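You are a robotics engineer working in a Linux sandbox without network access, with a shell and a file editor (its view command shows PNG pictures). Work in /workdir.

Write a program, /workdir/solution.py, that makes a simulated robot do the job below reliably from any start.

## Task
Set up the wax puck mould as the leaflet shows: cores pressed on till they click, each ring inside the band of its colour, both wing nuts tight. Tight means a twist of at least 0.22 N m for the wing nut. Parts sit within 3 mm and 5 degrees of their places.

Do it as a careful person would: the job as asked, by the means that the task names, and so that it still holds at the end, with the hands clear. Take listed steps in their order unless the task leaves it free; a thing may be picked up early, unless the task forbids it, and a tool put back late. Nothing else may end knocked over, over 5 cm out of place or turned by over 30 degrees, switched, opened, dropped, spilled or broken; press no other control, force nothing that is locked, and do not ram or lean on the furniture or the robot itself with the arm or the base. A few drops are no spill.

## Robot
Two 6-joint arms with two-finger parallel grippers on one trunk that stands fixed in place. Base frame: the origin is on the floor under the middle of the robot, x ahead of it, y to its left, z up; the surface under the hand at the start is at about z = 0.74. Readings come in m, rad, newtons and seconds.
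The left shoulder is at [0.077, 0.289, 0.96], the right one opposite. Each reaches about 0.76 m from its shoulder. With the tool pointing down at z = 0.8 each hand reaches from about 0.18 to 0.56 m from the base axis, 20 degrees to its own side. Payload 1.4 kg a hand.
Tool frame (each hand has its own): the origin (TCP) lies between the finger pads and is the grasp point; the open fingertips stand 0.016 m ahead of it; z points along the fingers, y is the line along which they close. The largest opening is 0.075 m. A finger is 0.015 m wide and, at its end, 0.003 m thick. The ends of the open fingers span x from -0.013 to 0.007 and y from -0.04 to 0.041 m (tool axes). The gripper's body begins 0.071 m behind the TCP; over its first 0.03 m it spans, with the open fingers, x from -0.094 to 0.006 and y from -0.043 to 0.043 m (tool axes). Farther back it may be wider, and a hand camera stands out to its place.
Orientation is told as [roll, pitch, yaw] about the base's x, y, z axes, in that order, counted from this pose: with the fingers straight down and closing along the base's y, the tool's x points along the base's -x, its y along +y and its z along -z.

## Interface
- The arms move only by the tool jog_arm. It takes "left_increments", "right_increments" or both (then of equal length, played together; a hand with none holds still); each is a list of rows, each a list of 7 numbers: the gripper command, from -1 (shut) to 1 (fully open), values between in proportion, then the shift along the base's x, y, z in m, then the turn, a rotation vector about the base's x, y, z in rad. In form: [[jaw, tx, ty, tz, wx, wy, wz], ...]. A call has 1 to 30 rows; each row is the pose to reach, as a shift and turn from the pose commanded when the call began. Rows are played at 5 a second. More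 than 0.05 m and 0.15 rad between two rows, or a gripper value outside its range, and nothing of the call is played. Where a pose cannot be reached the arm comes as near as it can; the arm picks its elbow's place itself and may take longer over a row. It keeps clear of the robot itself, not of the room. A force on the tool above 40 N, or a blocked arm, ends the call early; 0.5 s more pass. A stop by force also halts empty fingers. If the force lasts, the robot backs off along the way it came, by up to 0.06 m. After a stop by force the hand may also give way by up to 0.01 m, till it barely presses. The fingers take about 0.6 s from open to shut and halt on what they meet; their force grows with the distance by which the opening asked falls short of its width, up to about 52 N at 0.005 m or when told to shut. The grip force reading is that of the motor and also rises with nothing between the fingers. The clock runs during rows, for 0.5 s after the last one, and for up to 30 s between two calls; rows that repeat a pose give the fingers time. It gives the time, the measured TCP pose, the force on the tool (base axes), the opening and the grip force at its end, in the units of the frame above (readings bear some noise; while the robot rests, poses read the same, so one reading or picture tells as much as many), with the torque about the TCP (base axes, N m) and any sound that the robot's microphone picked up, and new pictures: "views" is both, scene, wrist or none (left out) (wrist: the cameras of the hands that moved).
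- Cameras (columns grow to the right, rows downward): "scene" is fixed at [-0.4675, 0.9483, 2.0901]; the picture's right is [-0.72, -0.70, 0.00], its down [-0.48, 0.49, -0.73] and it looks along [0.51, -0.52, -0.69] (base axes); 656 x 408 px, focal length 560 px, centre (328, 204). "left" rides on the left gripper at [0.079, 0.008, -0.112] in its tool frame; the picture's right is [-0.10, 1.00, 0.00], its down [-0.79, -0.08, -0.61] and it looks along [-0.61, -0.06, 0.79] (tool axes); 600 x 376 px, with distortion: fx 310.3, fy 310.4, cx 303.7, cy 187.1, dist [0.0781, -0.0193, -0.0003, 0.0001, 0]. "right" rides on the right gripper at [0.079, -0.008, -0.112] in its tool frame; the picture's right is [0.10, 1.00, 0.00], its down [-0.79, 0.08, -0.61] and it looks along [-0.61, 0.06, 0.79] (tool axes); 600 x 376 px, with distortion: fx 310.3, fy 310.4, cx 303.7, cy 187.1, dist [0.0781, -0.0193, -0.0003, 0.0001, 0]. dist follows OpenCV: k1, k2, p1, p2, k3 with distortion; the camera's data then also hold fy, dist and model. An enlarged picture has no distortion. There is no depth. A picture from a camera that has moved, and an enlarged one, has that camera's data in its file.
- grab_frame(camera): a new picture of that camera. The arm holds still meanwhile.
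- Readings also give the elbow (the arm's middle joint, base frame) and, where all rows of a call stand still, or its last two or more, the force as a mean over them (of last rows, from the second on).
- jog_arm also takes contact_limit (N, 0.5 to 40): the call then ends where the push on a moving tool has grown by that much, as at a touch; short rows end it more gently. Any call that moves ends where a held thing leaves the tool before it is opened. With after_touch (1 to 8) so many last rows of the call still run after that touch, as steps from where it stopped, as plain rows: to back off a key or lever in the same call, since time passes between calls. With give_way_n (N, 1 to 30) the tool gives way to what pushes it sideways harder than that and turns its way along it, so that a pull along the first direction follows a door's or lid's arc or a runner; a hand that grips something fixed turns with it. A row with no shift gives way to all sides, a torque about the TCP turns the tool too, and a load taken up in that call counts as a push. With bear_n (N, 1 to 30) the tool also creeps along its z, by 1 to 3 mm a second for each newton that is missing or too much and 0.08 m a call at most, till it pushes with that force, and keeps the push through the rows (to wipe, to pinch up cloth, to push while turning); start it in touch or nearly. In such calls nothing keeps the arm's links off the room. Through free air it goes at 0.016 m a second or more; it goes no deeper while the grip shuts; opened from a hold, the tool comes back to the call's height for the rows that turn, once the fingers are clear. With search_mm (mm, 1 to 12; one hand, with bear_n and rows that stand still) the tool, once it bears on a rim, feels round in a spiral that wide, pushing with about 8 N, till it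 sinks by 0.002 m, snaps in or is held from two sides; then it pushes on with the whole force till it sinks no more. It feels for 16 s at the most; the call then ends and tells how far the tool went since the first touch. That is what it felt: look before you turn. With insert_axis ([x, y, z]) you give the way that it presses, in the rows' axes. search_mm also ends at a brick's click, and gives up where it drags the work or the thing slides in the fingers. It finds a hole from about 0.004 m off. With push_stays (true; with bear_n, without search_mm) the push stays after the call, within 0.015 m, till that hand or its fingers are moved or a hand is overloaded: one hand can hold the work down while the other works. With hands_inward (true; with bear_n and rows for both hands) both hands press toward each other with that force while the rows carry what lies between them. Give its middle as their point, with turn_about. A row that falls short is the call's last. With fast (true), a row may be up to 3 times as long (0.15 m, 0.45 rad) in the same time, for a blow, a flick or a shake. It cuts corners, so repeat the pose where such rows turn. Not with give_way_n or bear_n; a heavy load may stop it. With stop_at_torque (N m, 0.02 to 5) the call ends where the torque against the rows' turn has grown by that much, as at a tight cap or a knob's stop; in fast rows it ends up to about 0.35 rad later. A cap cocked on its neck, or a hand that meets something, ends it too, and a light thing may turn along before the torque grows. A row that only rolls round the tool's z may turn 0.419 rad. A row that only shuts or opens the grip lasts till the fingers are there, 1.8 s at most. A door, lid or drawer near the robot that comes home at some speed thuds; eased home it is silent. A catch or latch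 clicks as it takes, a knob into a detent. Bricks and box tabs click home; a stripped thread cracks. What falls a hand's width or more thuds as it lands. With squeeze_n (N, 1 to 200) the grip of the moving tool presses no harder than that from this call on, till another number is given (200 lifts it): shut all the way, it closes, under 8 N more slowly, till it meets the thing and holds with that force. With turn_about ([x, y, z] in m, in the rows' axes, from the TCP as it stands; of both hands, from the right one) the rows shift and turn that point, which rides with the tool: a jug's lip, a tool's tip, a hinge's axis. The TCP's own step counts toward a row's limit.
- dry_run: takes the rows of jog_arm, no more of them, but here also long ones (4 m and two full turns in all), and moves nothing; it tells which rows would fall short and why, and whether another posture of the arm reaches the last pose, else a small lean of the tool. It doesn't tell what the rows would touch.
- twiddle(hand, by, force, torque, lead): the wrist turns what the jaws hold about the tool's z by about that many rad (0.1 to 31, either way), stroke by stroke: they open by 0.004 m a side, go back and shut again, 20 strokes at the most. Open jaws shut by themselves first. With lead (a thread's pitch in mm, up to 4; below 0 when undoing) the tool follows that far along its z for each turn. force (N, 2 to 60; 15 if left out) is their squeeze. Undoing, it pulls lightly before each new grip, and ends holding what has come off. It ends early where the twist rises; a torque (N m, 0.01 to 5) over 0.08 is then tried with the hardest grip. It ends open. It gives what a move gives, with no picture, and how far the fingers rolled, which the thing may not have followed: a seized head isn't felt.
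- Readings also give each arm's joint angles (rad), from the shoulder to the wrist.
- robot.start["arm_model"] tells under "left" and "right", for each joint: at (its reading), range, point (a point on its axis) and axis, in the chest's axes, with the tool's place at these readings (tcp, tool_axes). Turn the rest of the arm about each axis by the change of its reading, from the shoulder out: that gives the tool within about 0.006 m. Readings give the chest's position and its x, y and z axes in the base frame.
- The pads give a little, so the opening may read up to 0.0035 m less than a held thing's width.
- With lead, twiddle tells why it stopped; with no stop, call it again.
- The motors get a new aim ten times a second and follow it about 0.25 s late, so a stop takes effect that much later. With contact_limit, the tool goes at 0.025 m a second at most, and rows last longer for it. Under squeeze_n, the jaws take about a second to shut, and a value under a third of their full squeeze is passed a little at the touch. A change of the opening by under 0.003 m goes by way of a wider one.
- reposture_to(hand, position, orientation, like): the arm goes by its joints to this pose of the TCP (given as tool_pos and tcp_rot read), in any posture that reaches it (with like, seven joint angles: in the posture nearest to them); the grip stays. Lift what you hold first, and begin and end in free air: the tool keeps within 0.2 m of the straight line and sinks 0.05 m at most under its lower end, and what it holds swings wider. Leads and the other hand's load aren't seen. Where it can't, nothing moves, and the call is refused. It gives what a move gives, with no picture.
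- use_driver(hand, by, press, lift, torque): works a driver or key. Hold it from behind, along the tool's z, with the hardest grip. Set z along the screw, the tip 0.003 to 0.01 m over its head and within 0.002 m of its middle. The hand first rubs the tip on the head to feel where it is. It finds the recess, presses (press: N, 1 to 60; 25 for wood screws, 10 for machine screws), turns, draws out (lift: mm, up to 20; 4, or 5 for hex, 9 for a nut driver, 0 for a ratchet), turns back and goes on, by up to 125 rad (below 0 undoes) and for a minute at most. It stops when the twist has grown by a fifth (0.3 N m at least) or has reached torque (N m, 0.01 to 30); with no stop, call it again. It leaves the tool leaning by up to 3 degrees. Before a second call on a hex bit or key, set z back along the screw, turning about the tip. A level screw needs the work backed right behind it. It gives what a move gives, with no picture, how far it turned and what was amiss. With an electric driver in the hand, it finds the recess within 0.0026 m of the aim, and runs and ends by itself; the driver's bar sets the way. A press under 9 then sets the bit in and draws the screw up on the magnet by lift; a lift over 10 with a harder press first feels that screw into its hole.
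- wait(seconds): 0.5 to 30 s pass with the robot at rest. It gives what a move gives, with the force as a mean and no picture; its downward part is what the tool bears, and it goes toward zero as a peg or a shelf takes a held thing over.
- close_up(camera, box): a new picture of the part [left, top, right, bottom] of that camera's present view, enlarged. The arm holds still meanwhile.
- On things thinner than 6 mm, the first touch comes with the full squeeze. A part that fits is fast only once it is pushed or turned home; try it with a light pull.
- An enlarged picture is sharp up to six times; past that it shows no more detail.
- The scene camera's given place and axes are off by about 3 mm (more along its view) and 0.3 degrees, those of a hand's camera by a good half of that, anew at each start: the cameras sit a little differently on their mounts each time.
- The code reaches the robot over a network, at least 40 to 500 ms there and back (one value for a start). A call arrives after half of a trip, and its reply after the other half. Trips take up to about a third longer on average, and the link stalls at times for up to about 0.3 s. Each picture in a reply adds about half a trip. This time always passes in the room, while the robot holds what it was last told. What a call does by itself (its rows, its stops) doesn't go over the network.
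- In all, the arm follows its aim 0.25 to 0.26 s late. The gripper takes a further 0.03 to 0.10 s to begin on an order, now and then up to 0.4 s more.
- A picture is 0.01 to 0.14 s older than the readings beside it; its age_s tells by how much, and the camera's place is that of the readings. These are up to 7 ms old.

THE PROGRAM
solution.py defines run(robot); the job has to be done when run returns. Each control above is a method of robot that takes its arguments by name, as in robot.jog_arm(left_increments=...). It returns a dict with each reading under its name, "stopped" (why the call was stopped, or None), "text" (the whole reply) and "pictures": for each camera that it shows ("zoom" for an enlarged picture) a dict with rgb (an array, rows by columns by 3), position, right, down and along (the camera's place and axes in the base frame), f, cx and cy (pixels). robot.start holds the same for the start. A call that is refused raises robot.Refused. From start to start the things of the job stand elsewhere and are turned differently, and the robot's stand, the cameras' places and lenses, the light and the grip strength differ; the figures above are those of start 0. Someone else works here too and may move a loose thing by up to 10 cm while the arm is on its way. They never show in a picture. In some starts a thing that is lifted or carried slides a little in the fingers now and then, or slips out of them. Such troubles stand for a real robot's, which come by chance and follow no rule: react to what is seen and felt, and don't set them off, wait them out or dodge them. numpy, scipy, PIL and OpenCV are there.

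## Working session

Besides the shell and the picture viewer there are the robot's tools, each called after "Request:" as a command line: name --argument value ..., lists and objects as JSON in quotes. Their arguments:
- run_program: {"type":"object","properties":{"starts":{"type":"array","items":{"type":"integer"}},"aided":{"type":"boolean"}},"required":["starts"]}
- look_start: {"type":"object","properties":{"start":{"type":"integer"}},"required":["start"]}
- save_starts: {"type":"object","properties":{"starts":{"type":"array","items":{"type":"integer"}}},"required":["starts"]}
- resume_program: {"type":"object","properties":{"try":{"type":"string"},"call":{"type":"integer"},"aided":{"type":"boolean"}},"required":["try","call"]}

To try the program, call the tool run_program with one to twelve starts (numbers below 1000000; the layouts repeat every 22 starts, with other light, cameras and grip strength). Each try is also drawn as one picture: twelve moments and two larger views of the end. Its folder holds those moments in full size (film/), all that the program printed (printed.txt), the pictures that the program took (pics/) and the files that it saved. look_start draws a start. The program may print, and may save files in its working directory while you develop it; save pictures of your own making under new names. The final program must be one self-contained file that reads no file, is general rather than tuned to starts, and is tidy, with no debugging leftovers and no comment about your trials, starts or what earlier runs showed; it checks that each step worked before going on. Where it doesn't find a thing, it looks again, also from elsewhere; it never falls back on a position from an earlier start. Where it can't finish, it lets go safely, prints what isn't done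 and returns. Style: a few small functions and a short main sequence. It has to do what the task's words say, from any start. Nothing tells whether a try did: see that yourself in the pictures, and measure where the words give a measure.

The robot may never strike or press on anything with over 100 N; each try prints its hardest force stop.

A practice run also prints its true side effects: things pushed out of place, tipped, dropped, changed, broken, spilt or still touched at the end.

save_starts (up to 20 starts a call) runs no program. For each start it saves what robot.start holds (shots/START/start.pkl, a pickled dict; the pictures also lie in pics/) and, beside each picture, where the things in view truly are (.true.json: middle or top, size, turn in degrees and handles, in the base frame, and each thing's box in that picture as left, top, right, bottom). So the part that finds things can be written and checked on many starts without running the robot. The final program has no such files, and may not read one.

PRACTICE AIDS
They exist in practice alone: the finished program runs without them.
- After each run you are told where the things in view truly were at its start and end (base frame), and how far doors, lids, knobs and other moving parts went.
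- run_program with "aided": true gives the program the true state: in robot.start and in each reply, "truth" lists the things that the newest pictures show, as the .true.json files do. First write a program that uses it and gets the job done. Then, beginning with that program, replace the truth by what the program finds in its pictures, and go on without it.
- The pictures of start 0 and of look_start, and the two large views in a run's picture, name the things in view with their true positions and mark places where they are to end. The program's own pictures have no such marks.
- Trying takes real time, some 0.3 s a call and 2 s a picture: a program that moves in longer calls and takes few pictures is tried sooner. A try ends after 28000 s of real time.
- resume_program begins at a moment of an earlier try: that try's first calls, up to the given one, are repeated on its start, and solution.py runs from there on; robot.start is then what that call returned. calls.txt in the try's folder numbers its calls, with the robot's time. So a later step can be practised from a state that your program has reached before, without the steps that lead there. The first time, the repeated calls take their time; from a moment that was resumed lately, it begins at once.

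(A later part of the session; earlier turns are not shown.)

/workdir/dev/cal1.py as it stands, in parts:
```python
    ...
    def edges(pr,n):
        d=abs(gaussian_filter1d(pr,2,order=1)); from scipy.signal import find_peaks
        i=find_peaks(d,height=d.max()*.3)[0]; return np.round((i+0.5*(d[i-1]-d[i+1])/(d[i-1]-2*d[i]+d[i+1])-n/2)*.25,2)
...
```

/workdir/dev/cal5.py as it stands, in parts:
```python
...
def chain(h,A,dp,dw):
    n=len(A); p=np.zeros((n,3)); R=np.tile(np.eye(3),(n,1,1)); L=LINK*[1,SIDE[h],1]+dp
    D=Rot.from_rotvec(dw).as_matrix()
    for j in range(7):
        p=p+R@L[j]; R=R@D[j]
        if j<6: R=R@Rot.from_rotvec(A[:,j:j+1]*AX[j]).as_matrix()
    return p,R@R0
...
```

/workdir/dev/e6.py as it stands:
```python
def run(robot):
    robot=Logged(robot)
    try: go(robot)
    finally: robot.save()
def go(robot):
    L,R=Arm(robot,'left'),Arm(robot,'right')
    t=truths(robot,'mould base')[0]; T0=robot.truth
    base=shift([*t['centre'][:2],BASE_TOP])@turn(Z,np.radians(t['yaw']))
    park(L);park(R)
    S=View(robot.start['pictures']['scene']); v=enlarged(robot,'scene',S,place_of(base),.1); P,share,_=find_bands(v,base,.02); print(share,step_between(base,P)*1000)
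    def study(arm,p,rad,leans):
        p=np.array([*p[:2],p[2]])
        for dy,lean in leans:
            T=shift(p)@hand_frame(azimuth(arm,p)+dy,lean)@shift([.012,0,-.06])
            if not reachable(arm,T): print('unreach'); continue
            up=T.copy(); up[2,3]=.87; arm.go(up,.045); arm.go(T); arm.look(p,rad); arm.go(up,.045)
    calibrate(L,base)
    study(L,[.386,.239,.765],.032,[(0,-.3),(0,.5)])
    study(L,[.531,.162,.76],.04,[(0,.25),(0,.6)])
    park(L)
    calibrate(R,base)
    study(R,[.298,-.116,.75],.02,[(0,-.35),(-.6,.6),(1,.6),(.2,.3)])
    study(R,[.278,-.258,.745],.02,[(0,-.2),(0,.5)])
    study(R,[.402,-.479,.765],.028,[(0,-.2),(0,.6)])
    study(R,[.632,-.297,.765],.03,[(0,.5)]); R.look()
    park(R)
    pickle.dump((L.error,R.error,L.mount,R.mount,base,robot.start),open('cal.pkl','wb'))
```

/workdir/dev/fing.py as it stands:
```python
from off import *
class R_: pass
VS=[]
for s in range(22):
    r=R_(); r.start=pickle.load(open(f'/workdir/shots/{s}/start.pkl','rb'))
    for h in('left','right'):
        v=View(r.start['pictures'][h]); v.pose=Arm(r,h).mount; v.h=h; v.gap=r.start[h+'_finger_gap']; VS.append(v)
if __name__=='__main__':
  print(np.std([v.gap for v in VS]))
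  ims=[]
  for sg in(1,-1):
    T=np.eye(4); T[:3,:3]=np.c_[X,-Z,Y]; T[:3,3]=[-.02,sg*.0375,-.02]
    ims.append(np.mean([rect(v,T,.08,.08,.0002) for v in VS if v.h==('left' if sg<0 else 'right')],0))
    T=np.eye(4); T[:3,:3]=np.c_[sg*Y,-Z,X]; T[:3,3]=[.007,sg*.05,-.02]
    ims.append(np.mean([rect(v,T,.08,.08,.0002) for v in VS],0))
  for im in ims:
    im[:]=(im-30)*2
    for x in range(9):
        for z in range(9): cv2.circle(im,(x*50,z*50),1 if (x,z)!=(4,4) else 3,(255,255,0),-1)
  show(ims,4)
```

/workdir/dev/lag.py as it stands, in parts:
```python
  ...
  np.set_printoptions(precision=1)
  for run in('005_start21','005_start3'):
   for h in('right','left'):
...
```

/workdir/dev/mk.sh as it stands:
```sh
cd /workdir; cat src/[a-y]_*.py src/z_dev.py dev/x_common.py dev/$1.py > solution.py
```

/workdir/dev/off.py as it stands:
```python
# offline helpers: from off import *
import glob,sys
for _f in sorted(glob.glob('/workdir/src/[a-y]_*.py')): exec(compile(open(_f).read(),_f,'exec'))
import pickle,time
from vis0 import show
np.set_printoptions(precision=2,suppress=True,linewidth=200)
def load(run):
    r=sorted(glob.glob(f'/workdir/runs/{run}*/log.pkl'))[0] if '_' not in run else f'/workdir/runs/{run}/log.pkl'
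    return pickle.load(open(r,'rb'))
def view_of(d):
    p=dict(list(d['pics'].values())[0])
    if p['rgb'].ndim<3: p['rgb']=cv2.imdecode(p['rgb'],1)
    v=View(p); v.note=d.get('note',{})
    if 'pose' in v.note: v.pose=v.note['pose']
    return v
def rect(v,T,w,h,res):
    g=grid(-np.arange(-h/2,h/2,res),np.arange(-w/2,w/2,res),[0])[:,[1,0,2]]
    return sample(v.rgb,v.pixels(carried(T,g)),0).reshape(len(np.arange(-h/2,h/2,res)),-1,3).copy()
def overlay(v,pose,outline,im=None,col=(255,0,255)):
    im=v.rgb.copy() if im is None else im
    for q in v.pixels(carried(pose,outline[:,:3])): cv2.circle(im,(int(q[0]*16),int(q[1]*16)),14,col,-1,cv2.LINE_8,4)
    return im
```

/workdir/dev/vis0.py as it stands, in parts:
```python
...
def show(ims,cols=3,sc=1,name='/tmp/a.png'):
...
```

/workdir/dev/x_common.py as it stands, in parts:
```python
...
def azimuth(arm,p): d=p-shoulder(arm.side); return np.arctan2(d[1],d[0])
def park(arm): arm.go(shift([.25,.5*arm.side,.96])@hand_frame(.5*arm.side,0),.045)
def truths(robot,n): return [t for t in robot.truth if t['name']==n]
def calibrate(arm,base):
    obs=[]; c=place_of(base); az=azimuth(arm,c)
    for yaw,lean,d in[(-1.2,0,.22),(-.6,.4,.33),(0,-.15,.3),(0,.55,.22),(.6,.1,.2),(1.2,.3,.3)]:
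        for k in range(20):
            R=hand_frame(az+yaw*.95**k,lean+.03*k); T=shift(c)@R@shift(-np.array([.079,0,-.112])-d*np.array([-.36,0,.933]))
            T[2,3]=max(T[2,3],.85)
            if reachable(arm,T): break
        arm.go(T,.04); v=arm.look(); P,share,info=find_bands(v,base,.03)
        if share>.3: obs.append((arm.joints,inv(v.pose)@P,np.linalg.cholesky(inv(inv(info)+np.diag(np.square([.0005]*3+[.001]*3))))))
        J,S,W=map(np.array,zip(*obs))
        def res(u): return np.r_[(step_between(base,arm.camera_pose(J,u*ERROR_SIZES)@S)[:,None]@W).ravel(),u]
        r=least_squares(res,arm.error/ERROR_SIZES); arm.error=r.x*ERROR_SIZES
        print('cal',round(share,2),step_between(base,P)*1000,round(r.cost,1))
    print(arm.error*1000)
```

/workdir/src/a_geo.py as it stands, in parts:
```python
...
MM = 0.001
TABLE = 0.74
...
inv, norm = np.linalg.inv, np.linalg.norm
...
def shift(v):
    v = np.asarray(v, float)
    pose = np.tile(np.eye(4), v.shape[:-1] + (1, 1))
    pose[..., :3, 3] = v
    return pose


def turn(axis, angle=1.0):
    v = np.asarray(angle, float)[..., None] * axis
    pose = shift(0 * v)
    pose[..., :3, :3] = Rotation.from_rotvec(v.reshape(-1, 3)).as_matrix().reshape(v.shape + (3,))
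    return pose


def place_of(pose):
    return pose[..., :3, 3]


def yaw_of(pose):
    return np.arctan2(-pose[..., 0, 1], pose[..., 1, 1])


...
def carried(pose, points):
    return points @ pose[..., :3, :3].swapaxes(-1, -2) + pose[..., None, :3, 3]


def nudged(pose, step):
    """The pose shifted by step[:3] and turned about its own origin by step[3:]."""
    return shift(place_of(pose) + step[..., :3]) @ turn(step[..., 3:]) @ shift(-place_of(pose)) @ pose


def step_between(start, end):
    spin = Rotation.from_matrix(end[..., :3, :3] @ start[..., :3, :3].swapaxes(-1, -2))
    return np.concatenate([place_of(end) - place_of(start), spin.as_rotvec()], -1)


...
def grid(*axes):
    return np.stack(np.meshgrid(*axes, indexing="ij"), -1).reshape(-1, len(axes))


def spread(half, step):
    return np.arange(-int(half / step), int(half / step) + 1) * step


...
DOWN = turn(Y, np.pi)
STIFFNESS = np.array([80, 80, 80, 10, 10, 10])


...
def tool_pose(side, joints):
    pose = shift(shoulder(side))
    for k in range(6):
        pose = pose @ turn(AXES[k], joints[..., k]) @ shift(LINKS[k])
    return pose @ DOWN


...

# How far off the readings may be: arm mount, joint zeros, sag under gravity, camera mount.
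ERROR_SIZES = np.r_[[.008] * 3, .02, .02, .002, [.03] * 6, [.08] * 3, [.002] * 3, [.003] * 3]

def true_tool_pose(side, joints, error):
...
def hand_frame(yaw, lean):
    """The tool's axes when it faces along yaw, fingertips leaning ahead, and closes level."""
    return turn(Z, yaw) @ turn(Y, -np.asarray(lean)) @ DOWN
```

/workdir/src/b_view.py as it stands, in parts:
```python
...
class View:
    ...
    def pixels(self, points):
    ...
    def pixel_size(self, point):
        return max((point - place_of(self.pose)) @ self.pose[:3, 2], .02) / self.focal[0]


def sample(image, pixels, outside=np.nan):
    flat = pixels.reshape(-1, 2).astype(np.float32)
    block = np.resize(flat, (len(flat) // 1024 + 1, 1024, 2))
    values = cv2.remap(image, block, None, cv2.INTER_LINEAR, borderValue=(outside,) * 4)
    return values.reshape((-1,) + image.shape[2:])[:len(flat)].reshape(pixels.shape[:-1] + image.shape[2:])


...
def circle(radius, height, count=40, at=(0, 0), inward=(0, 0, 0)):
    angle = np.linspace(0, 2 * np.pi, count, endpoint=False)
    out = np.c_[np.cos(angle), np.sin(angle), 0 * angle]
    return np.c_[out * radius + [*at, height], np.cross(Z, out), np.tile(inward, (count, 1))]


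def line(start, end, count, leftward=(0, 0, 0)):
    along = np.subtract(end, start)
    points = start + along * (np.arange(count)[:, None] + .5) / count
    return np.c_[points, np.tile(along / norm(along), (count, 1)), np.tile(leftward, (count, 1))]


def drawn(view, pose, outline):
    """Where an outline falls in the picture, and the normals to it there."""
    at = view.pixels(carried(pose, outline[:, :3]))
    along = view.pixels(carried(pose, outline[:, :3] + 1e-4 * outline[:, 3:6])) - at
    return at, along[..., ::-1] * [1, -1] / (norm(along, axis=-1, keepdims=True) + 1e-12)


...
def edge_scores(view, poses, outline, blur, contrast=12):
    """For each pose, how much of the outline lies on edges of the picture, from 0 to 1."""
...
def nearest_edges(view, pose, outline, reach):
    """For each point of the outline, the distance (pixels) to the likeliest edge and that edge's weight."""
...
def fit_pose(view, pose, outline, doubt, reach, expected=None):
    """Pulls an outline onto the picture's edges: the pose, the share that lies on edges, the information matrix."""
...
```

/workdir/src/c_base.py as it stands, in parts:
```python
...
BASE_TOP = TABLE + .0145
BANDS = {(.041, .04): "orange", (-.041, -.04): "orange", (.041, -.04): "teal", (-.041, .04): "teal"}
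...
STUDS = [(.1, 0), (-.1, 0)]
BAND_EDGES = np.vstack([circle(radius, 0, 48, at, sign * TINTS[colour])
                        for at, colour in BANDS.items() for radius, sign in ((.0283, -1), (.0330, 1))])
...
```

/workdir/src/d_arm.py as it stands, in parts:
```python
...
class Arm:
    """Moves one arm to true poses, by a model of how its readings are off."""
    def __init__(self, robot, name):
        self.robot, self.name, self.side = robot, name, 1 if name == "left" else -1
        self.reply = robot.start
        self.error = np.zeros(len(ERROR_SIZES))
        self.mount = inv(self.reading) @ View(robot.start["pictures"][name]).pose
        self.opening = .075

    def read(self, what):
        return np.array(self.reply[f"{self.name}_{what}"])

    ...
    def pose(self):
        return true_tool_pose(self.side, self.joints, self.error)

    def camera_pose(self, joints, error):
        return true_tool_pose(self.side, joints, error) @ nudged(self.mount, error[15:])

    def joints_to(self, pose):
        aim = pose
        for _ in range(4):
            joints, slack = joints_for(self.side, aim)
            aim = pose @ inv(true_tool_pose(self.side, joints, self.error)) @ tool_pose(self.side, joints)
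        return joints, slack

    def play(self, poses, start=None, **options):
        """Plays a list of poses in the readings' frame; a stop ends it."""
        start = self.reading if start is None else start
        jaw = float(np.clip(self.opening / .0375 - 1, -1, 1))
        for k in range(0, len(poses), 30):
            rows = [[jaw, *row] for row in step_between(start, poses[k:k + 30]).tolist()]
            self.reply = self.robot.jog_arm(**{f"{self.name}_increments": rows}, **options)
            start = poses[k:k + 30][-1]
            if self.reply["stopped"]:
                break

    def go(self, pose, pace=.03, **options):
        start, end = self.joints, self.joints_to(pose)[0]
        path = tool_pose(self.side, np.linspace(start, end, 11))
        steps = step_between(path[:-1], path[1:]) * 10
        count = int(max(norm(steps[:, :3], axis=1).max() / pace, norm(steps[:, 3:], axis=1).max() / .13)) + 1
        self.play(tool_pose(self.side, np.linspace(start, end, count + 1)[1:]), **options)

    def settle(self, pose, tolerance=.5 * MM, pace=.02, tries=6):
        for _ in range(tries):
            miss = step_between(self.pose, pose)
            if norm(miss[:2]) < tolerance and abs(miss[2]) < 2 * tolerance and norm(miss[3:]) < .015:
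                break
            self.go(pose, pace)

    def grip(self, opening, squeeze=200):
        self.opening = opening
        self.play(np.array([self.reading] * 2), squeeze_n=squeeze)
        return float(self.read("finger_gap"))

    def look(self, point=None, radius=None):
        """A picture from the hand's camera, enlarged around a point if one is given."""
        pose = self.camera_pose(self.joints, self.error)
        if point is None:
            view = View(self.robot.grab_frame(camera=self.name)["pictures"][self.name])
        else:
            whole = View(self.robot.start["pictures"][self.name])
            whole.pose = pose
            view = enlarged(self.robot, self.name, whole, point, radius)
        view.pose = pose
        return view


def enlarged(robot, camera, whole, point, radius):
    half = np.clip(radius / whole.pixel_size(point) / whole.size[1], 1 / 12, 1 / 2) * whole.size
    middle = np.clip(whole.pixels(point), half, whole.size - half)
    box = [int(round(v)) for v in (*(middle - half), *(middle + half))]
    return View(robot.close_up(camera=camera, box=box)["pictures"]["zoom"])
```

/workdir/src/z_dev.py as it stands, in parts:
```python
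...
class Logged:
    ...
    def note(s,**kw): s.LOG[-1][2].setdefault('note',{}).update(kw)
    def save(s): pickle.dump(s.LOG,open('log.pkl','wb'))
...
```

View /tmp/a.png

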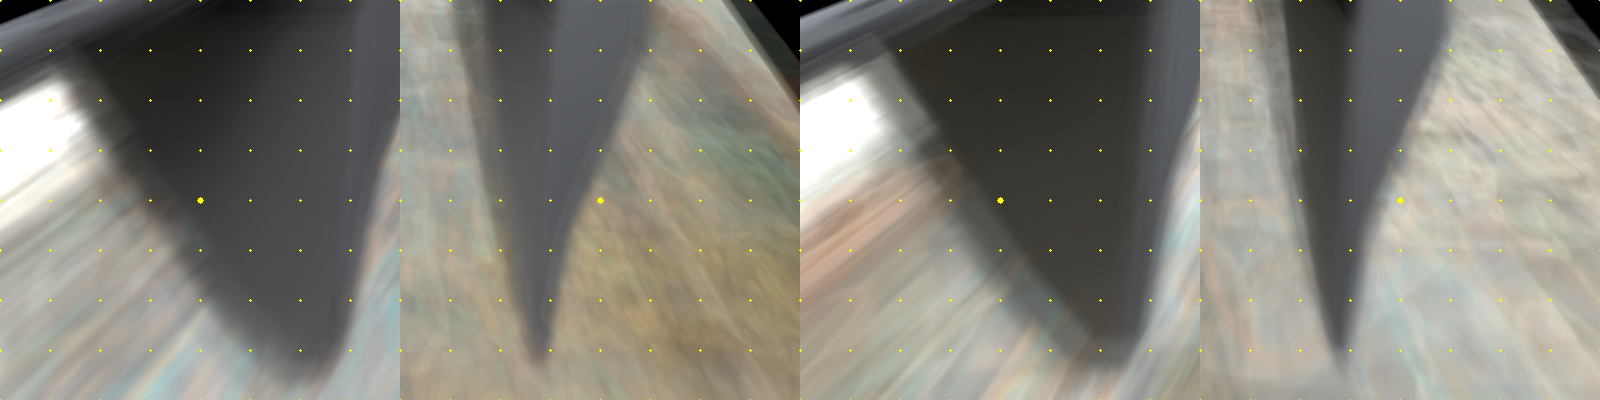

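```bash
cd /workdir/dev; cat > fing2.py <<'EOF'
from fing import *
P0=np.array([[-38,39.5,-38],[-20,38.5,-12],[-5,37.5,9],[7,40,9],[7,43.5,-12],[7,48,-26],[7,58,-50.]])
def outline(P,tip):
    o=[]
    for sg in(1,-1):
        Q=P*[1,sg,1]*MM; c=-sg*np.ones(3)
        for a,b in((0,1),(1,2),(3,4),(4,5),(5,6)): o.append(line(Q[a],Q[b],12,c))
        o.append(line(np.array([7,sg*37.3,tip])*MM,np.array([7,sg*38.3,tip])*MM,12,c))
    return np.vstack(o)
def fitf(v,o):
    C=shift(grid(*[spread(.004,.0007)]*3)); T=C[edge_scores(v,C,o,1.2).argmax()]
    return fit_pose(v,T,o,[.002]*3+[.003]*3,.001,np.eye(4))
if __name__=='__main__':
  P=P0.copy(); tip=14.
  o=outline(P,tip); print([edge_scores(v,np.eye(4)[None],oo,3) for v in VS[:2] for oo in(o,o*([1]*6+[-1]*3))])
  for it in range(5):
    o=outline(P,tip); F=[fitf(v,o) for v in VS]
    S=np.array([step_between(np.eye(4),f[0]) for f in F]); m=S.mean(0)
    print('mean',m*1000,'std',S.std(0)*1000,'share',np.mean([f[1] for f in F]))
    obs=[]
    for v,f,s in zip(VS,F,S):
        d,w=nearest_edges(v,f[0],o,2.5); at,n=drawn(v,f[0],o); obs.append((at+n*d[:,None],n,w,nudged(np.eye(4),s-m)))
    def unpack(x):
        Q=P.copy(); Q[:3,0]+=x[:3]; Q[3:,1]+=x[3:7]; return Q,tip+x[7]
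    def res(x):
        oo=outline(*unpack(x))
        return np.concatenate([((v.pixels(carried(T,oo[:,:3]))-q)*n).sum(1)*w for v,(q,n,w,T) in zip(VS,obs)])
    r=least_squares(res,np.zeros(8),loss='cauchy',f_scale=.4); P,tip=unpack(r.x)
  print(P.round(1).tolist(),tip,np.sqrt(np.diag(inv(F[0][2][:3,:3])))*1000)
  print('left',S[::2].mean(0)*1000,'right',S[1::2].mean(0)*1000)
  for s in(21,3): print(s,S[2*s]*1000,S[2*s+1]*1000)
  ims=[]
  for run in('005_start21','005_start3'):
    L=load(run)
    for h in('left','right'):
        W=[view_of(d) for n,k,d in L[1:] if h in d.get('pics',{})]
        v=W[0]; v.pose=VS[2*int(run[9:])+(h=='right')].pose; A=np.array([w.rgb for w in W])
        for sl in(slice(0,30),slice(0,6),slice(6,12)):
            v.rgb=A[sl].mean(0); T,sh,_=fitf(v,o); print(run,h,sh.round(2),step_between(np.eye(4),T)*1000)
        ims.append(overlay(v,T,o)[100:])
  show(ims,2)
EOF
python3 fing2.py
```

```text
[array([0.01]), array([0.49]), array([0.]), array([0.63])]
mean [ 0.52 -0.59  0.2  -0.07 -0.05  0.1 ] std [2.02 2.92 1.43 0.68 0.3  1.13] share 0.14015151515151514
mean [ 0.37 -0.52  0.3  -0.06  0.04  0.09] std [2.28 2.85 1.55 0.57 0.31 0.98] share 0.13746843434343434
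mean [ 0.34 -0.43  0.31 -0.01  0.05 -0.03] std [2.33 2.62 1.93 0.73 0.43 1.19] share 0.14457070707070707
mean [ 0.45 -0.77  0.47 -0.02  0.07  0.07] std [2.4  2.44 1.46 0.71 0.39 1.17] share 0.14283459595959597
mean [ 0.14 -0.52  0.48  0.01  0.07  0.08] std [2.24 2.15 1.45 0.72 0.39 1.05] share 0.13999368686868688
[[-52.2, 39.5, -38.0], [-31.5, 38.5, -12.0], [-16.3, 37.5, 9.0], [7.0, 39.2, 9.0], [7.0, 44.4, -12.0], [7.0, 52.4, -26.0], [7.0, 62.7, -50.0]] 19.056332013881384 [0.24 0.12 0.54]
left [-0.05 -1.08  0.45 -0.17  0.16  0.26] right [ 0.32  0.05  0.51  0.18 -0.03 -0.1 ]
21 [ 3.79 -2.93  2.88 -1.2   0.39  1.44] [-1.74  3.17  0.02  0.36 -0.17 -0.43]
3 [-2.2  -3.24 -0.2   0.02  0.11  0.15] [-4.66  2.11 -1.8  -0.25  0.12  0.24]
005_start21 left 0.16 [-4.31  2.54 -1.86  0.22  0.1  -0.53]
005_start21 left 0.17 [-1.95  2.11 -1.17  0.75 -0.44 -0.9 ]
005_start21 left 0.18 [ 1.86  3.49  1.39  0.26 -0.98 -0.53]
005_start21 right 0.1 [-2.94  1.64 -0.95 -0.33  0.32  0.08]
005_start21 right 0.31 [-4.83  3.78 -1.22 -1.6  -0.04  2.32]
005_start21 right 0.16 [ 3.18 -4.09  1.99 -0.57 -0.52  0.68]
005_start3 left 0.08 [-1.41  1.55  0.01 -0.33  0.32  0.1 ]
005_start3 left 0.15 [-3.11 -3.36 -1.7  -0.39 -0.25  0.55]
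005_start3 left 0.2 [-1.78  1.74  0.59  0.2  -0.04 -0.25]
005_start3 right 0.13 [ 2.84 -2.02  2.06  0.    0.28 -0.08]
005_start3 right 0.07 [-1.37  2.31  0.12 -0.33  0.13  0.08]
005_start3 right 0.07 [ 3.4  -0.28  2.06  0.16  0.42 -0.44]
```

```bash
cd /workdir/dev; sed -i 's/c=-sg\*np.ones(3)/c=sg*np.ones(3)/; s/line(np.array(\[7,sg\*37.3,tip\])\*MM,np.array(\[7,sg\*38.3,tip\])\*MM,12,c)/line(np.array([7,sg*37.6,tip])*MM,np.array([7,sg*38.6,tip])*MM,6,c)/' fing2.py; python3 fing2.py
```

```text
[array([0.47]), array([0.01]), array([0.63]), array([0.])]
mean [-1.03  0.04  4.71 -0.2  -2.44  0.04] std [1.14 1.22 1.54 1.29 1.43 0.74] share 0.5294421487603306
mean [-0.46  0.02  1.9  -0.16  2.45  0.01] std [1.26 1.21 1.99 1.82 1.33 0.91] share 0.8372933884297521
mean [ 0.01  0.02 -0.   -0.09  0.43 -0.07] std [1.26 1.21 2.01 2.64 1.28 1.02] share 0.8405647382920111
mean [-0.    0.02 -0.02 -0.01 -0.11 -0.09] std [1.26 1.21 2.01 2.71 1.28 1.02] share 0.8403925619834712
mean [-0.    0.02 -0.02 -0.01 -0.16 -0.08] std [1.26 1.21 2.01 2.71 1.28 1.02] share 0.8402203856749311
[[-51.3, 39.5, -38.0], [-30.8, 38.5, -12.0], [-11.8, 37.5, 9.0], [7.0, 39.9, 9.0], [7.0, 43.4, -12.0], [7.0, 48.9, -26.0], [7.0, 59.1, -50.0]] 17.910105324592873 [0.07 0.03 0.19]
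left [-0.03 -0.01 -0.84  2.29 -0.35  0.21] right [ 0.02  0.04  0.8  -2.31  0.04 -0.38]
21 [-0.55 -2.06 -2.02  1.76 -0.49  2.55] [-3.03 -0.57  2.34 -3.06  0.57  0.32]
3 [-0.92 -1.36  1.05  3.76  0.79 -0.77] [-0.78 -1.02  3.18 -0.07 -0.63 -0.97]
005_start21 left 0.89 [-0.34 -2.05 -2.1   0.13  1.52  2.21]
005_start21 left 0.92 [-0.34 -2.03 -2.03  0.31  2.3   2.6 ]
005_start21 left 0.87 [-0.38 -2.07 -2.05  0.28  1.12  1.93]
005_start21 right 0.89 [-3.06 -0.59  2.47 -3.42  0.19 -0.47]
005_start21 right 0.89 [-3.05 -0.6   2.47 -3.04  0.31 -0.53]
005_start21 right 0.89 [-3.05 -0.55  2.46 -3.68  0.52  0.17]
005_start3 left 0.88 [-0.84 -1.22  0.68  3.17  0.26  1.19]
005_start3 left 0.88 [-0.84 -1.21  0.72  3.16  0.59  1.23]
005_start3 left 0.87 [-0.85 -1.21  0.7   3.04  0.35  1.23]
005_start3 right 0.88 [-0.8  -1.03  3.41 -0.71 -0.69 -1.41]
005_start3 right 0.88 [-0.79 -1.01  3.42 -0.53 -0.53 -1.09]
005_start3 right 0.88 [-0.78 -1.04  3.4  -0.76 -0.22 -1.43]
```

```bash
cd /workdir/dev; cat > dims.py <<'EOF'
from off import *
L=load('010')
V=[view_of(d) for n,k,d in L if n=='close_up' and k['camera']!='scene']
def facing(o,eye,sg): return o[sg*((eye-o[:,:3])*np.cross(o[:,3:6],Z)).sum(1)>0]
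def sides(eye,r0,z0,r1,z1,n=10):
    a=np.arctan2(eye[1],eye[0]); b=np.arccos(np.clip((r0+(r1-r0)*(eye[2]-z0)/(z1-z0))/norm(eye[:2]),-1,1))
    return np.vstack([line(np.array([r0*np.cos(t),r0*np.sin(t),z0]),[r1*np.cos(t),r1*np.sin(t),z1],n) for t in(a-b,a+b)])
def cyl(r0,z0,r1,z1): return lambda eye:np.vstack([facing(circle(r0*MM,z0*MM),eye,1),facing(circle(r1*MM,z1*MM),eye,-1),sides(eye,r0*MM,z0*MM,r1*MM,z1*MM)])
def fit(v,sh,z,doubt=.001):
    p=np.array(v.note['args'][0]); p[2]=z; T=shift(p); o=sh(place_of(v.pose)-p)
    C=shift(grid(spread(.006,.0005),spread(.006,.0005),spread(.002,.002)))@T; T1=C[edge_scores(v,C,o,3).argmax()]
    T2,s,_=fit_pose(v,T1,o,[.01,.01,doubt]+[.003]*3,.001,T); print(s.round(2),step_between(T,T2)*1000); return T2
ims=[]
def side(v,T,w,zc,res,yaw=None):
    d=place_of(v.pose)-place_of(T); a=np.arctan2(d[1],d[0]) if yaw is None else yaw
    im=rect(v,T@turn(Z,a+np.pi/2)@shift([0,0,zc*MM])@turn(X,np.pi/2),w*MM,w*MM,res*MM)
    for x in spread(w/2,5):
        for z in np.arange(-5,50,5): cv2.circle(im,(int((w/2+x)/res),int((w/2+zc-z)/res)),1 if x or z else 3,(0,255,255),-1)
    ims.append(im)
def radial(v,T,z,rmax):
    r=np.arange(1,rmax,.05); pr=np.array([sample(v.rgb,v.pixels(carried(T,circle(q*MM,z*MM,90)[:,:3]))) for q in r])
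    g=np.nanmean(norm(gaussian_filter1d(pr,2,axis=0,order=1),axis=2),1)
    from scipy.signal import find_peaks
    i=find_peaks(g,prominence=g.max()*.12)[0]; print('   radii',r[i],g[i])
T=fit(V[0],cyl(23.5,1,23.5,8),.758); radial(V[0],T,9,25)
T=fit(V[1],cyl(23.5,1,23.5,8),.758); radial(V[1],T,9,25); side(V[1],T,60,5,.15)
T=fit(V[2],cyl(28,1,28,30),.74); radial(V[2],T,31,30); radial(V[2],T,1,30)
T=fit(V[3],cyl(28,1,28,30),.74); radial(V[3],T,31,30)
T=fit(V[8],cyl(11,0,11,5),.74); radial(V[8],T,5,13)
T=fit(V[9],cyl(11,0,11,5),.74); radial(V[9],T,5,13)
T=fit(V[11],lambda e:np.vstack([cyl(7.5,.5,7.5,11)(e),cyl(7.5,11,6,39)(e)]),.74); side(V[11],T,60,20,.15)
T=fit(V[4],cyl(8,0.5,8,11.5),.74); radial(V[4],T,12,10); ims.append(rect(V[4],T@shift([0,0,.016])@turn(Z,.26),.04,.04,.0001))
T=fit(V[6],cyl(8,0.5,8,11.5),.74); side(V[6],T,40,10,.1,np.radians(15-90))
T=fit(V[12],cyl(10,15,10,31),.74); side(V[12],T,60,20,.15)
v=view_of([d for n,k,d in L if n=='grab_frame'][-1])
c=np.array([[112,70,5],[-112,70,5],[-112,-70,5],[112,-70,5]])*MM
o=np.vstack([line(c[i-1],c[i],30) for i in range(4)]+[circle(.018,.005,20,at) for at in BANDS])
T=shift([.632,-.297,.74])@turn(Z,np.radians(-86)); T2,s,_=fit_pose(v,T,o,[.01,.01,.002,.005,.005,.02],.005); print(s,step_between(T,T2)*1000)
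ims.append(rect(v,T2@shift([0,0,.005]),.24,.24,.0006))
for at in list(BANDS)+STUDS: radial(v,T2@shift([*at,0]),5,22)
show(ims,3)
EOF
python3 dims.py
```

```text
0.65 [ 3.    3.87 -1.01  0.67  0.35 -0.04]
   radii [ 3.05  4.7  15.2  15.95 17.65 18.4  23.3  24.  ] [4.54 6.22 4.27 5.17 4.04 5.38 7.2  4.35]
0.82 [-0.    4.22  1.3   1.85 -2.4   0.01]
   radii [ 3.05  5.4  15.3  17.75 22.55 24.75] [3.01 7.27 7.88 7.59 7.47 4.96]
1.0 [ 2.03  2.23  1.53  0.88 -2.16 -0.24]
   radii [23.3 24.9 27.1] [3.06 8.17 6.4 ]
   radii [ 2.25  6.55 23.95 28.  ] [4.77 1.23 1.98 4.75]
0.77 [ 0.05  2.87  0.74  1.73 -2.41 -0.07]
   radii [24.85 26.9  28.95] [5.81 5.7  2.28]
0.68 [-5.53 -0.41  0.28  0.67  0.15  0.03]
   radii [ 2.55  4.45 11.05] [2.12 5.58 4.26]
0.63 [-0.1  -0.06 -1.03 -0.77  0.08 -0.  ]
   radii [ 1.75  7.4  10.8 ] [2.74 1.49 1.21]
0.52 [-3.13 -3.73  1.63 -0.17 -0.07 -0.05]
0.87 [-4.03 -0.95  0.3   3.41  2.12  0.29]
   radii [4.35 4.8  7.6 ] [16.91 14.67 18.47]
0.78 [-2.09  4.04 -2.71 -1.27 -0.35  0.  ]
0.33 [ 2.77 -3.93  0.27  1.04 -0.21 -0.01]
0.625 [-0.68 -4.18  1.11 -5.14 -3.83 -8.84]
   radii [17.3] [4.63]
   radii [17.7] [7.87]
   radii [17.9] [8.92]
   radii [17.25] [5.39]
   radii [ 3.25  6.05 12.45] [2.86 2.38 0.9 ]
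   radii [ 3.55  6.05 12.55] [3.58 2.58 1.08]
```

View /tmp/a.png

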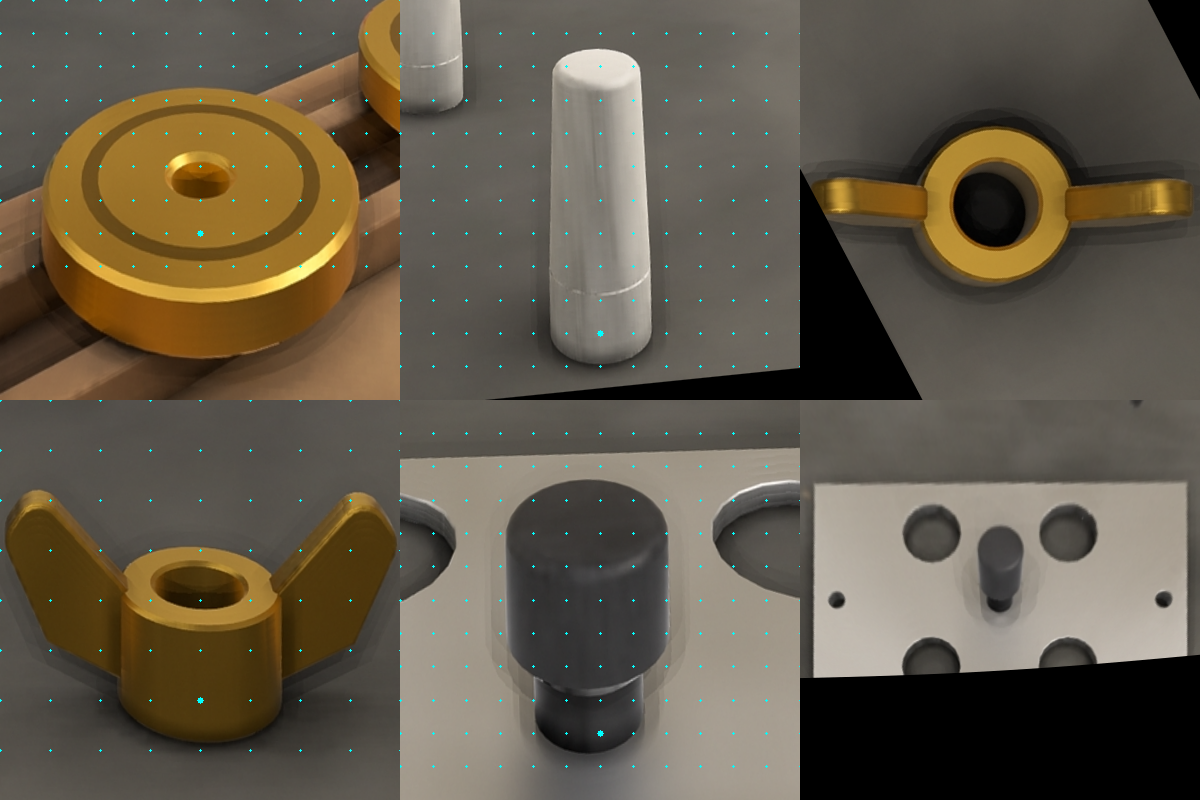

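```bash
cd /workdir/src; cat > c_parts.py <<'EOF'

# ---------------------------------------------------------------- the parts; each has its origin in the middle of its foot

DARKER = -np.ones(3)


def facing(outline, eye, sign=1):
    """The half of a level circle that faces the eye (or, with sign -1, faces away)."""
    return outline[sign * ((eye - outline[:, :3]) * np.cross(outline[:, 3:6], Z)).sum(1) > 0]


def flanks(eye, low, high, count=12):
    """The two straight silhouette lines of a cone between two (radius, height) levels."""
    (r0, z0), (r1, z1) = low, high
    half = np.arccos(np.clip((r0 + (r1 - r0) * (eye[2] - z0) / (z1 - z0)) / norm(eye[:2]), -1, 1))
    outs = [np.array([np.cos(a), np.sin(a), 0]) for a in np.arctan2(eye[1], eye[0]) + np.array([-half, half])]
    return np.vstack([line(r0 * out + z0 * Z, r1 * out + z1 * Z, count) for out in outs])


def disc_edges(eye):
    return np.vstack([circle(.01765, .009, inward=DARKER), circle(.01525, .009, inward=-DARKER),
                      facing(circle(.0225, .009), eye, -1), facing(circle(.0235, .001), eye)])


def core_edges(eye):
    return np.vstack([facing(circle(.0075, .0005, 60), eye), flanks(eye, (.0075, .001), (.0075, .01), 8),
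                      flanks(eye, (.0075, .01), (.0065, .039)), facing(circle(.0063, .0396), eye, -1)])


def ring_edges(eye):
    return np.vstack([facing(circle(.028, .001, 80), eye), flanks(eye, (.028, .002), (.028, .029)),
                      facing(circle(.0249, .031, 60), eye), facing(circle(.0271, .031, 60), eye, -1)])


def plate_edges(eye):
    corners = np.array([[.112, .07, .005], [-.112, .07, .005], [-.112, -.07, .005], [.112, -.07, .005]])
    return np.vstack([line(corners[k - 1], corners[k], 24, -DARKER) for k in range(4)]
                     + [circle(.0175, .005, 32, at) for at in BANDS] + [circle(.005, .005, 12, at) for at in STUDS])


def washer_edges(eye):
    return np.vstack([circle(.011, .005, 60), circle(.0045, .005, 30), facing(circle(.011, 0), eye)])


def nut_edges(eye):
    wings = [line(np.array([.0085, side * .0017, .013]) * [end, 1, 1], [end * .015, side * .0017, .0192], 8)
             for end in (1, -1) for side in (1, -1)]
    hub = np.vstack([circle(.0076, .012), circle(.0047, .012, 30), facing(circle(.008, .0005), eye)])
    return np.vstack(wings + [hub[abs(hub[:, 1]) > .002]])


class Kind:
    """A sort of part: its size, how it looks, and where and how hard the fingertips hold it."""

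    def __init__(self, name, radius, height, edges, width, tip_height, squeeze, foot=TABLE):
        self.name, self.radius, self.height, self.edges = name, radius, height, edges
        self.width, self.tip_height, self.squeeze, self.foot = width, tip_height, squeeze, foot

    def outline(self, view, pose):
        return self.edges(place_of(inv(pose) @ view.pose))

    def grasp(self, yaw, lean):
        """The tool's pose in the part's frame, with the fingertips' lowest corner just behind its axis."""
        behind = np.clip(1.5 * MM / np.tan(np.maximum(lean, .01)), 2 * MM, 7.5 * MM)
        rise = self.tip_height - .015 * np.sin(np.minimum(lean, 0))
        corner = np.stack([-behind, 0 * behind, rise], -1)
        return turn(Z, yaw) @ shift(corner) @ hand_frame(0, lean) @ shift([-.0075, 0, -.016])


DISC = Kind("disc", .0235, .009, disc_edges, .047, .0015, 40, TABLE + .018)
CORE = Kind("core", .0075, .04, core_edges, .0145, .014, 40)
RING = Kind("ring", .028, .031, ring_edges, .056, .011, 30)
PLATE = Kind("plate", .13, .033, plate_edges, .024, .011, 200)
WASHER = Kind("washer", .011, .005, washer_edges, .022, .0005, 30)
NUT = Kind("wing nut", .019, .02, nut_edges, .016, .003, 40)


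def finger_edges():
    """The silhouette of the open fingers in their own hand's camera (tool frame)."""
    chains = ([(-51.3, 39.5, -38), (-30.8, 38.5, -12), (-11.8, 37.5, 9)], [(7, 37.6, 17.9), (7, 38.6, 17.9)],
              [(7, 39.9, 9), (7, 43.4, -12), (7, 48.9, -26), (7, 59.1, -50)])
    return np.vstack([line(*(np.array(ends) * [MM, side * MM, MM]), 10, -side * DARKER)
                      for side in (1, -1) for chain in chains for ends in zip(chain, chain[1:])])


def locate(view, pose, outline, doubt):
    """Searches around a pose for an outline, then fits it: the pose and the share of it that lies on edges."""
    size = view.pixel_size(place_of(pose))
    step = max(max(doubt[:3]) / 6, 1.5 * size)
    depth = 2 / norm(view.pose[:3, 2] / doubt[:3])
    sight = place_of(pose) - place_of(view.pose)
    cell = grid(spread(2.5 * max(doubt[:3]), step), spread(2.5 * max(doubt[:3]), step), [-depth, 0, depth])
    plane = np.array([X, Y]) if doubt[2] < doubt[0] else view.pose[:3, :2].T
    steps = cell @ np.vstack([plane, sight / norm(sight)])
    scores = edge_scores(view, shift(steps) @ pose, outline[::2], max(step / size / 1.5, 1))
    best = (scores - .004 * ((steps / doubt[:3]) ** 2).sum(1)).argmax()
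    return fit_pose(view, shift(steps[best]) @ pose, outline, doubt, max(1.5 * step, .6 * MM), pose)[:2]

EOF
python3 - <<'EOF'
s=open('d_arm.py').read()
s=s.replace('''        self.reply = robot.start
''','''        self.reply, self.lash = robot.start, np.zeros(6)
''')
s=s.replace("return true_tool_pose(self.side, self.joints, self.error)","return true_tool_pose(self.side, self.joints + self.lash, self.error)")
s=s.replace('''            self.reply = self.robot.jog_arm(**{f"{self.name}_increments": rows}, **options)
''','''            before = self.joints
            self.reply = self.robot.jog_arm(**{f"{self.name}_increments": rows}, **options)
            self.lash = np.clip(self.lash + before - self.joints, -BACKLASH, BACKLASH)
''')
s=s.replace('''        start, end = self.joints, self.joints_to(pose)[0]
''','''        start, end = self.joints, self.joints_to(pose)[0]
        end = end - np.clip(self.lash + 3 * (start + self.lash - end), -BACKLASH, BACKLASH)
''')
s=s.replace("pose = self.camera_pose(self.joints, self.error)","pose = self.pose @ self.mount")
s=s.replace('''    def camera_pose(self, joints, error):
        return true_tool_pose(self.side, joints, error) @ nudged(self.mount, error[15:])

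''','')
s=s.replace('''    def grip(''','''    def strain(self, force, torque=(0, 0, 0)):
        """How far each soft joint's aim must lie beyond it for the tool to push so."""
        poses = tool_pose(self.side, self.joints + 1e-5 * np.eye(7, 6))
        return step_between(poses[6], poses[:6]) / 1e-5 @ np.r_[force, torque] / STIFFNESS

    def grip(''')
open('d_arm.py','w').write(s)
s=open('a_geo.py').read()
s=s.replace("STIFFNESS = np.array([80, 80, 80, 10, 10, 10])","STIFFNESS = np.array([80, 80, 80, 10, 10, 10])\nBACKLASH = np.array([.0017, 0, 0, 0, .0004, .0004])")
s=s.replace(", camera mount.",".").replace(", [.08] * 3, [.002] * 3, [.003] * 3]",", .03, .05, .12]")
open('a_geo.py','w').write(s)
s=open('../dev/x_common.py').read()
s=s.replace("arm.camera_pose(J,u*ERROR_SIZES)@S","true_tool_pose(arm.side,J,u*ERROR_SIZES)@arm.mount@S").replace("obs.append((arm.joints,","obs.append((arm.joints+arm.lash,")
s=s.replace("    obs=[];","    v=arm.look(); v.pose=arm.mount; F,sh=locate(v,np.eye(4),finger_edges(),np.array([.002]*3+[.002]*3)); arm.mount=inv(F)@arm.mount; print('fingers',sh,step_between(np.eye(4),F)*1000)\n    obs=[];")
s+='''
def run(robot):
    robot=Logged(robot)
    try: go(robot)
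    finally: robot.save()
def up(h): return shift([0,0,h])
def st(arm,tag,T=None):
    print('  #%d %s'%(len(arm.robot.LOG)-1,tag),'' if T is None else (step_between(T,arm.pose)*1000).round(1),'F',arm.read('wrist_force'),'M',arm.read('torque'),'gap',arm.read('finger_gap'),arm.read('grip_force'))
def travel(arm,T,z=.865):
    a=arm.pose; arm.go(up(max(z-a[2,3],0))@a,.03); arm.go(up(max(z-T[2,3],0))@T,.04); arm.go(T,.02)
def see(arm,kind,P,doubt):
    v=arm.look(place_of(P)+Z*kind.height/2,max(kind.radius,kind.height/2)*1.15+3*doubt[0])
    Q,s=locate(v,P,kind.outline(v,P),np.array(doubt)); arm.robot.note(kind=kind.name,fit=Q,guess=P,doubt=doubt)
    print('  see',kind.name,round(s,2),(step_between(P,Q)*1000).round(1)); return Q
def pick(arm,kind,P,yaw,lean):
    arm.opening=min(kind.width+.014,.075)
    G=lambda P:shift(place_of(P))@kind.grasp(yaw,lean)
    travel(arm,up(kind.height-kind.tip_height+.02)@G(P))
    P=see(arm,kind,P,[.004,.004,.002,.005,.005,.1])
    arm.settle(up(kind.height-kind.tip_height+.004)@G(P),.001); arm.settle(G(P),.0007,.01); st(arm,'at grasp',G(P))
    P=see(arm,kind,P,[.001,.001,.001,.005,.005,.03]); arm.settle(G(P),.0007,.01)
    held=inv(arm.pose)@P; held[1,3]=0
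    arm.grip(0,kind.squeeze); st(arm,'closed',G(P))
    arm.go(up(.03)@G(P),.01); st(arm,'lifted',up(.03)@G(P))
    return inv(arm.pose)@see(arm,kind,arm.pose@held,[.001,.001,.001,.03,.03,.03])
def rebase(arm,base):
    v=arm.look(); Q,s,I=fit_pose(v,base,BAND_EDGES,[.002]*3+[.005]*3,.004); print('  base',round(s,2),(step_between(base,Q)*1000).round(1)); return Q
def hover(arm,kind,held,base,seat,entry):
    travel(arm,up(entry+.03)@base@seat@inv(held))
    for h in(.012,.003):
        base=rebase(arm,base)
        held=inv(arm.pose)@see(arm,kind,arm.pose@held,[.001,.001,.001,.03,.03,.03])
        T=base@seat@inv(held)
        arm.settle(up(entry+h)@T,.0005,.01); st(arm,'hover',T)
    rebase(arm,base)
    return T,held
def push(arm,F,n=6,M=(0,0,0),**kw):
    j=arm.joints; s=arm.strain(F,M)
    arm.play(tool_pose(arm.side,j+np.linspace(0,1,n+1)[1:,None]*s),**kw)
    return lambda:arm.play(tool_pose(arm.side,j+np.linspace(1,0,n+1)[1:,None]*s),start=tool_pose(arm.side,j+s))
def seat_for(arm,base,at,z,held,dyaw=0):
    p=place_of(base@shift([*at,0])); return shift([*at,z])@turn(Z,azimuth(arm,p)+dyaw-yaw_of(base)-yaw_of(inv(held)))
'''
open('../dev/x_common.py','w').write(s)
EOF
cat > ../dev/e7.py <<'EOF'
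def go(robot):
    L,R=Arm(robot,'left'),Arm(robot,'right')
    t=truths(robot,'mould base')[0]; T0=robot.truth
    base=shift([*t['centre'][:2],BASE_TOP])@turn(Z,np.radians(t['yaw']))
    park(L);calibrate(R,base);park(R);calibrate(L,base)
    pickle.dump((L.error,R.error,L.mount,R.mount,base,robot.start),open('/workdir/dev/cal.pkl','wb'))
    print('CAL DONE',len(robot.LOG)-1)
    for t,at,lean in zip([t for t in T0 if t['name']=='stamp disc'],BANDS,(.6,.1,.35,.35)):
        P=shift([*t['centre'][:2],DISC.foot]); print('disc',at,lean)
        held=pick(L,DISC,P,azimuth(L,place_of(P)),lean)
        T,held=hover(L,DISC,held,base,seat_for(L,base,at,0,held),.019)
        L.go(up(.008)@T,.003); st(L,'in',T)
        L.go(up(-.003)@T,.003); st(L,'down',T); L.look()
        L.grip(.058); L.go(up(.04)@T,.01); see(L,DISC,rebase(L,base)@shift([*at,0]),[.001]*3+[.03]*3)
EOF
sh ../dev/mk.sh e7
```

```text
(no output)
```

Request:
run_program --starts '[21]' --aided true

```text
start 21: the program ran to its end; ended at 191 s after 179 calls; force stops 0; side effects: none; picture: runs/011_start21/film.png
truly, at the start (base frame, m): mould base middle [0.458, -0.043, 0.773], turned -90.0 degrees; stamp disc middle [0.334, 0.361, 0.762], turned -67.0 degrees; mould ring middle [0.622, 0.09, 0.755], turned 97.0 degrees; stamp disc middle [0.36, 0.3, 0.762], turned -67.0 degrees; mould ring middle [0.644, 0.243, 0.755], turned 49.0 degrees; stamp disc middle [0.386, 0.239, 0.762], turned -67.0 degrees; mould ring middle [0.545, 0.261, 0.755], turned 28.0 degrees; stamp disc middle [0.412, 0.179, 0.762], turned -67.0 degrees; mould ring middle [0.531, 0.162, 0.755], turned -17.0 degrees; clamp plate middle [0.632, -0.297, 0.756], turned -86.0 degrees; thick washer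 middle [0.278, -0.258, 0.742], turned -147.0 degrees; thick washer middle [0.66, -0.095, 0.742], turned -41.0 degrees; mould core middle [0.402, -0.479, 0.76], turned 59.0 degrees; mould core middle [0.581, 0.018, 0.76], turned -170.0 degrees; mould core middle [0.587, -0.118, 0.76], turned -109.0 degrees; mould core middle [0.489, -0.481, 0.76], turned -177.0 degrees
truly, at the end (base frame, m): mould base middle [0.458, -0.043, 0.773], turned -90.0 degrees; stamp disc middle [0.516, -0.101, 0.768], turned -122.0 degrees; mould ring middle [0.622, 0.09, 0.755], turned 97.0 degrees; stamp disc middle [0.423, -0.007, 0.774], turned -111.0 degrees; stamp disc middle [0.419, -0.085, 0.758], turned -103.0 degrees; mould ring middle [0.545, 0.261, 0.755], turned 28.0 degrees; stamp disc middle [0.514, -0.012, 0.769], turned -86.0 degrees; mould ring middle [0.531, 0.162, 0.755], turned -17.0 degrees; clamp plate middle [0.632, -0.297, 0.756], turned -86.0 degrees; thick washer middle [0.278, -0.258, 0.742], turned -147.0 degrees; thick washer middle [0.66, -0.095, 0.742], turned -41.0 degrees; mould core middle [0.402, -0.479, 0.76], turned 59.0 degrees; mould core middle [0.581, 0.018, 0.76], turned -170.0 degrees; mould core middle [0.587, -0.118, 0.76], turned -109.0 degrees; mould core middle [0.489, -0.481, 0.76], turned -177.0 degrees; wing nut middle [0.408, -0.342, 0.75], turned -96.0 degrees
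p 0.0464 36.3
  base 0.74 [-0.7 -0.6 -0.3  0.6  0.9 -1.5]
  see disc 0.13 [-0.2  0.2 -0.1 19.7  6.1 -0. ]
disc (0.041, -0.04) 0.35
  see disc 0.95 [ 1.3  2.3  2.1 -0.4 -0.5 -0. ]
  #108 at grasp [-0.4  0.2 -0.2 -2.6  2.  -2.5] F [0.6 0.  1. ] M [-0.04 -0.01 -0.01] gap 0.0607 0.2
  see disc 0.99 [ 0.3 -0.6 -0.6  2.4  0.6  0. ]
  #114 closed [-0.9  0.5 -0.1  2.9  1.8 -2. ] F [-1.   0.6 -0.6] M [0.01 0.02 0.  ] gap 0.0465 33.4
  #115 lifted [-3.3  1.  -3.8  5.2 12.5 -3.7] F [ 0.3 -0.1 -1.3] M [ 0.03  0.   -0.01] gap 0.0465 32.9
  see disc 0.99 [ 0.2  0.1 -0.7 -4.2 -2.7  0. ]
  base 0.58 [-1.5 -0.9 -0.4  0.7  0.5 -0.1]
  see disc 0.98 [ 0.1 -0.1 -0.1 -0.9 -0.7 -0. ]
  #127 hover [ 1.5 -1.1 32.6 -3.  -4.2  1.1] F [ 0.6 -1.  -0.8] M [0.   0.04 0.  ] gap 0.0465 33.0
  base 0.57 [ 0.4 -0.5  0.6 -2.  -1.1 -0.8]
  see disc 0.98 [-0.  -0.  -0.  -0.2  0.4 -0. ]
  #135 hover [-0.3  1.  19.9  1.   5.4  1.3] F [-2.5  1.6 -0.6] M [-0.02  0.01  0.02] gap 0.0465 33.0
  base 0.54 [ 0.3  0.8 -0.9 -0.1  1.1  0.7]
  #137 in [-0.2  1.4 11.1 -2.9 -3.6 -6. ] F [ 1.9 -1.8 -0.9] M [-0.02  0.01  0.  ] gap 0.0465 32.7
  #138 down [-0.5  0.9  0.3  4.8 -2.   1.7] F [-1.2  1.4  0.3] M [-0.04  0.02  0.01] gap 0.0465 32.8
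  base 0.6 [-1.2 -0.6 -0.9 -0.6  1.9 -0.1]
  see disc 0.96 [-0.6  0.8  1.6 -3.  -1.5  0. ]
disc (-0.041, 0.04) 0.35
  see disc 0.99 [ 0.9  0.9  1.5  0.1 -1.7 -0.1]
  #149 at grasp [ 0.3 -0.   0.3 -1.6 -2.4  1.8] F [0.6 0.5 0. ] M [ 0.   -0.04  0.01] gap 0.0607 0.1
  see disc 1.0 [ 0.1  0.8 -0.5 -0.1  1.5  0. ]
  #152 closed [-1.   0.2 -0.6  2.6  5.6  1.7] F [-1.  -0.7 -0.4] M [ 0.03 -0.02  0.04] gap 0.0465 32.9
  #153 lifted [-4.4  2.4 -7.2  9.8 24.1 -0.1] F [ 0.5  0.7 -1.8] M [-0.05 -0.02  0.01] gap 0.0465 32.8
  see disc 0.98 [ 0.6 -0.1  0.3  1.  -1.9 -0. ]
  base 0.56 [-0.7 -0.6 -0.1  0.3 -0.1 -2.1]
  see disc 1.0 [ 0.1 -0.1 -0.1 -1.1 -0.4 -0. ]
  #163 hover [-0.   0.  31.1 -0.   4.3 -2.6] F [-0.5  1.4 -2.2] M [-0.03 -0.03  0.01] gap 0.0465 33.0
  base 0.52 [ 0.8  0.5 -0.4  0.7  0.3  2.8]
  see disc 0.99 [ 0.  -0.  -0.  -0.  -0.5 -0. ]
  #171 hover [-0.3  0.  21.2 -0.1  2.8 -0.1] F [-1.1  0.3 -1.4] M [0.02 0.01 0.  ] gap 0.0465 32.4
  base 0.48 [-0.3 -0.3 -0.1 -0.2  0.2 -0.8]
  #173 in [  2.5  -0.7  19.5  -1.9 -13.1   2.2] F [0.4 0.7 3.5] M [ 0.03  0.04 -0.01] gap 0.0465 32.6
  #174 down [ 10.9  -7.1  15.6 -27.7 -52.   -5.6] F [-1.4  1.1  3.7] M [0.02 0.06 0.01] gap 0.0465 33.1
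  base 0.59 [-0.4 -0.6  0.3 -0.4 -0.2 -0.8]
  see disc 0.05 [-0.1 -1.4  1.1  2.2 -1.  -0. ]
```

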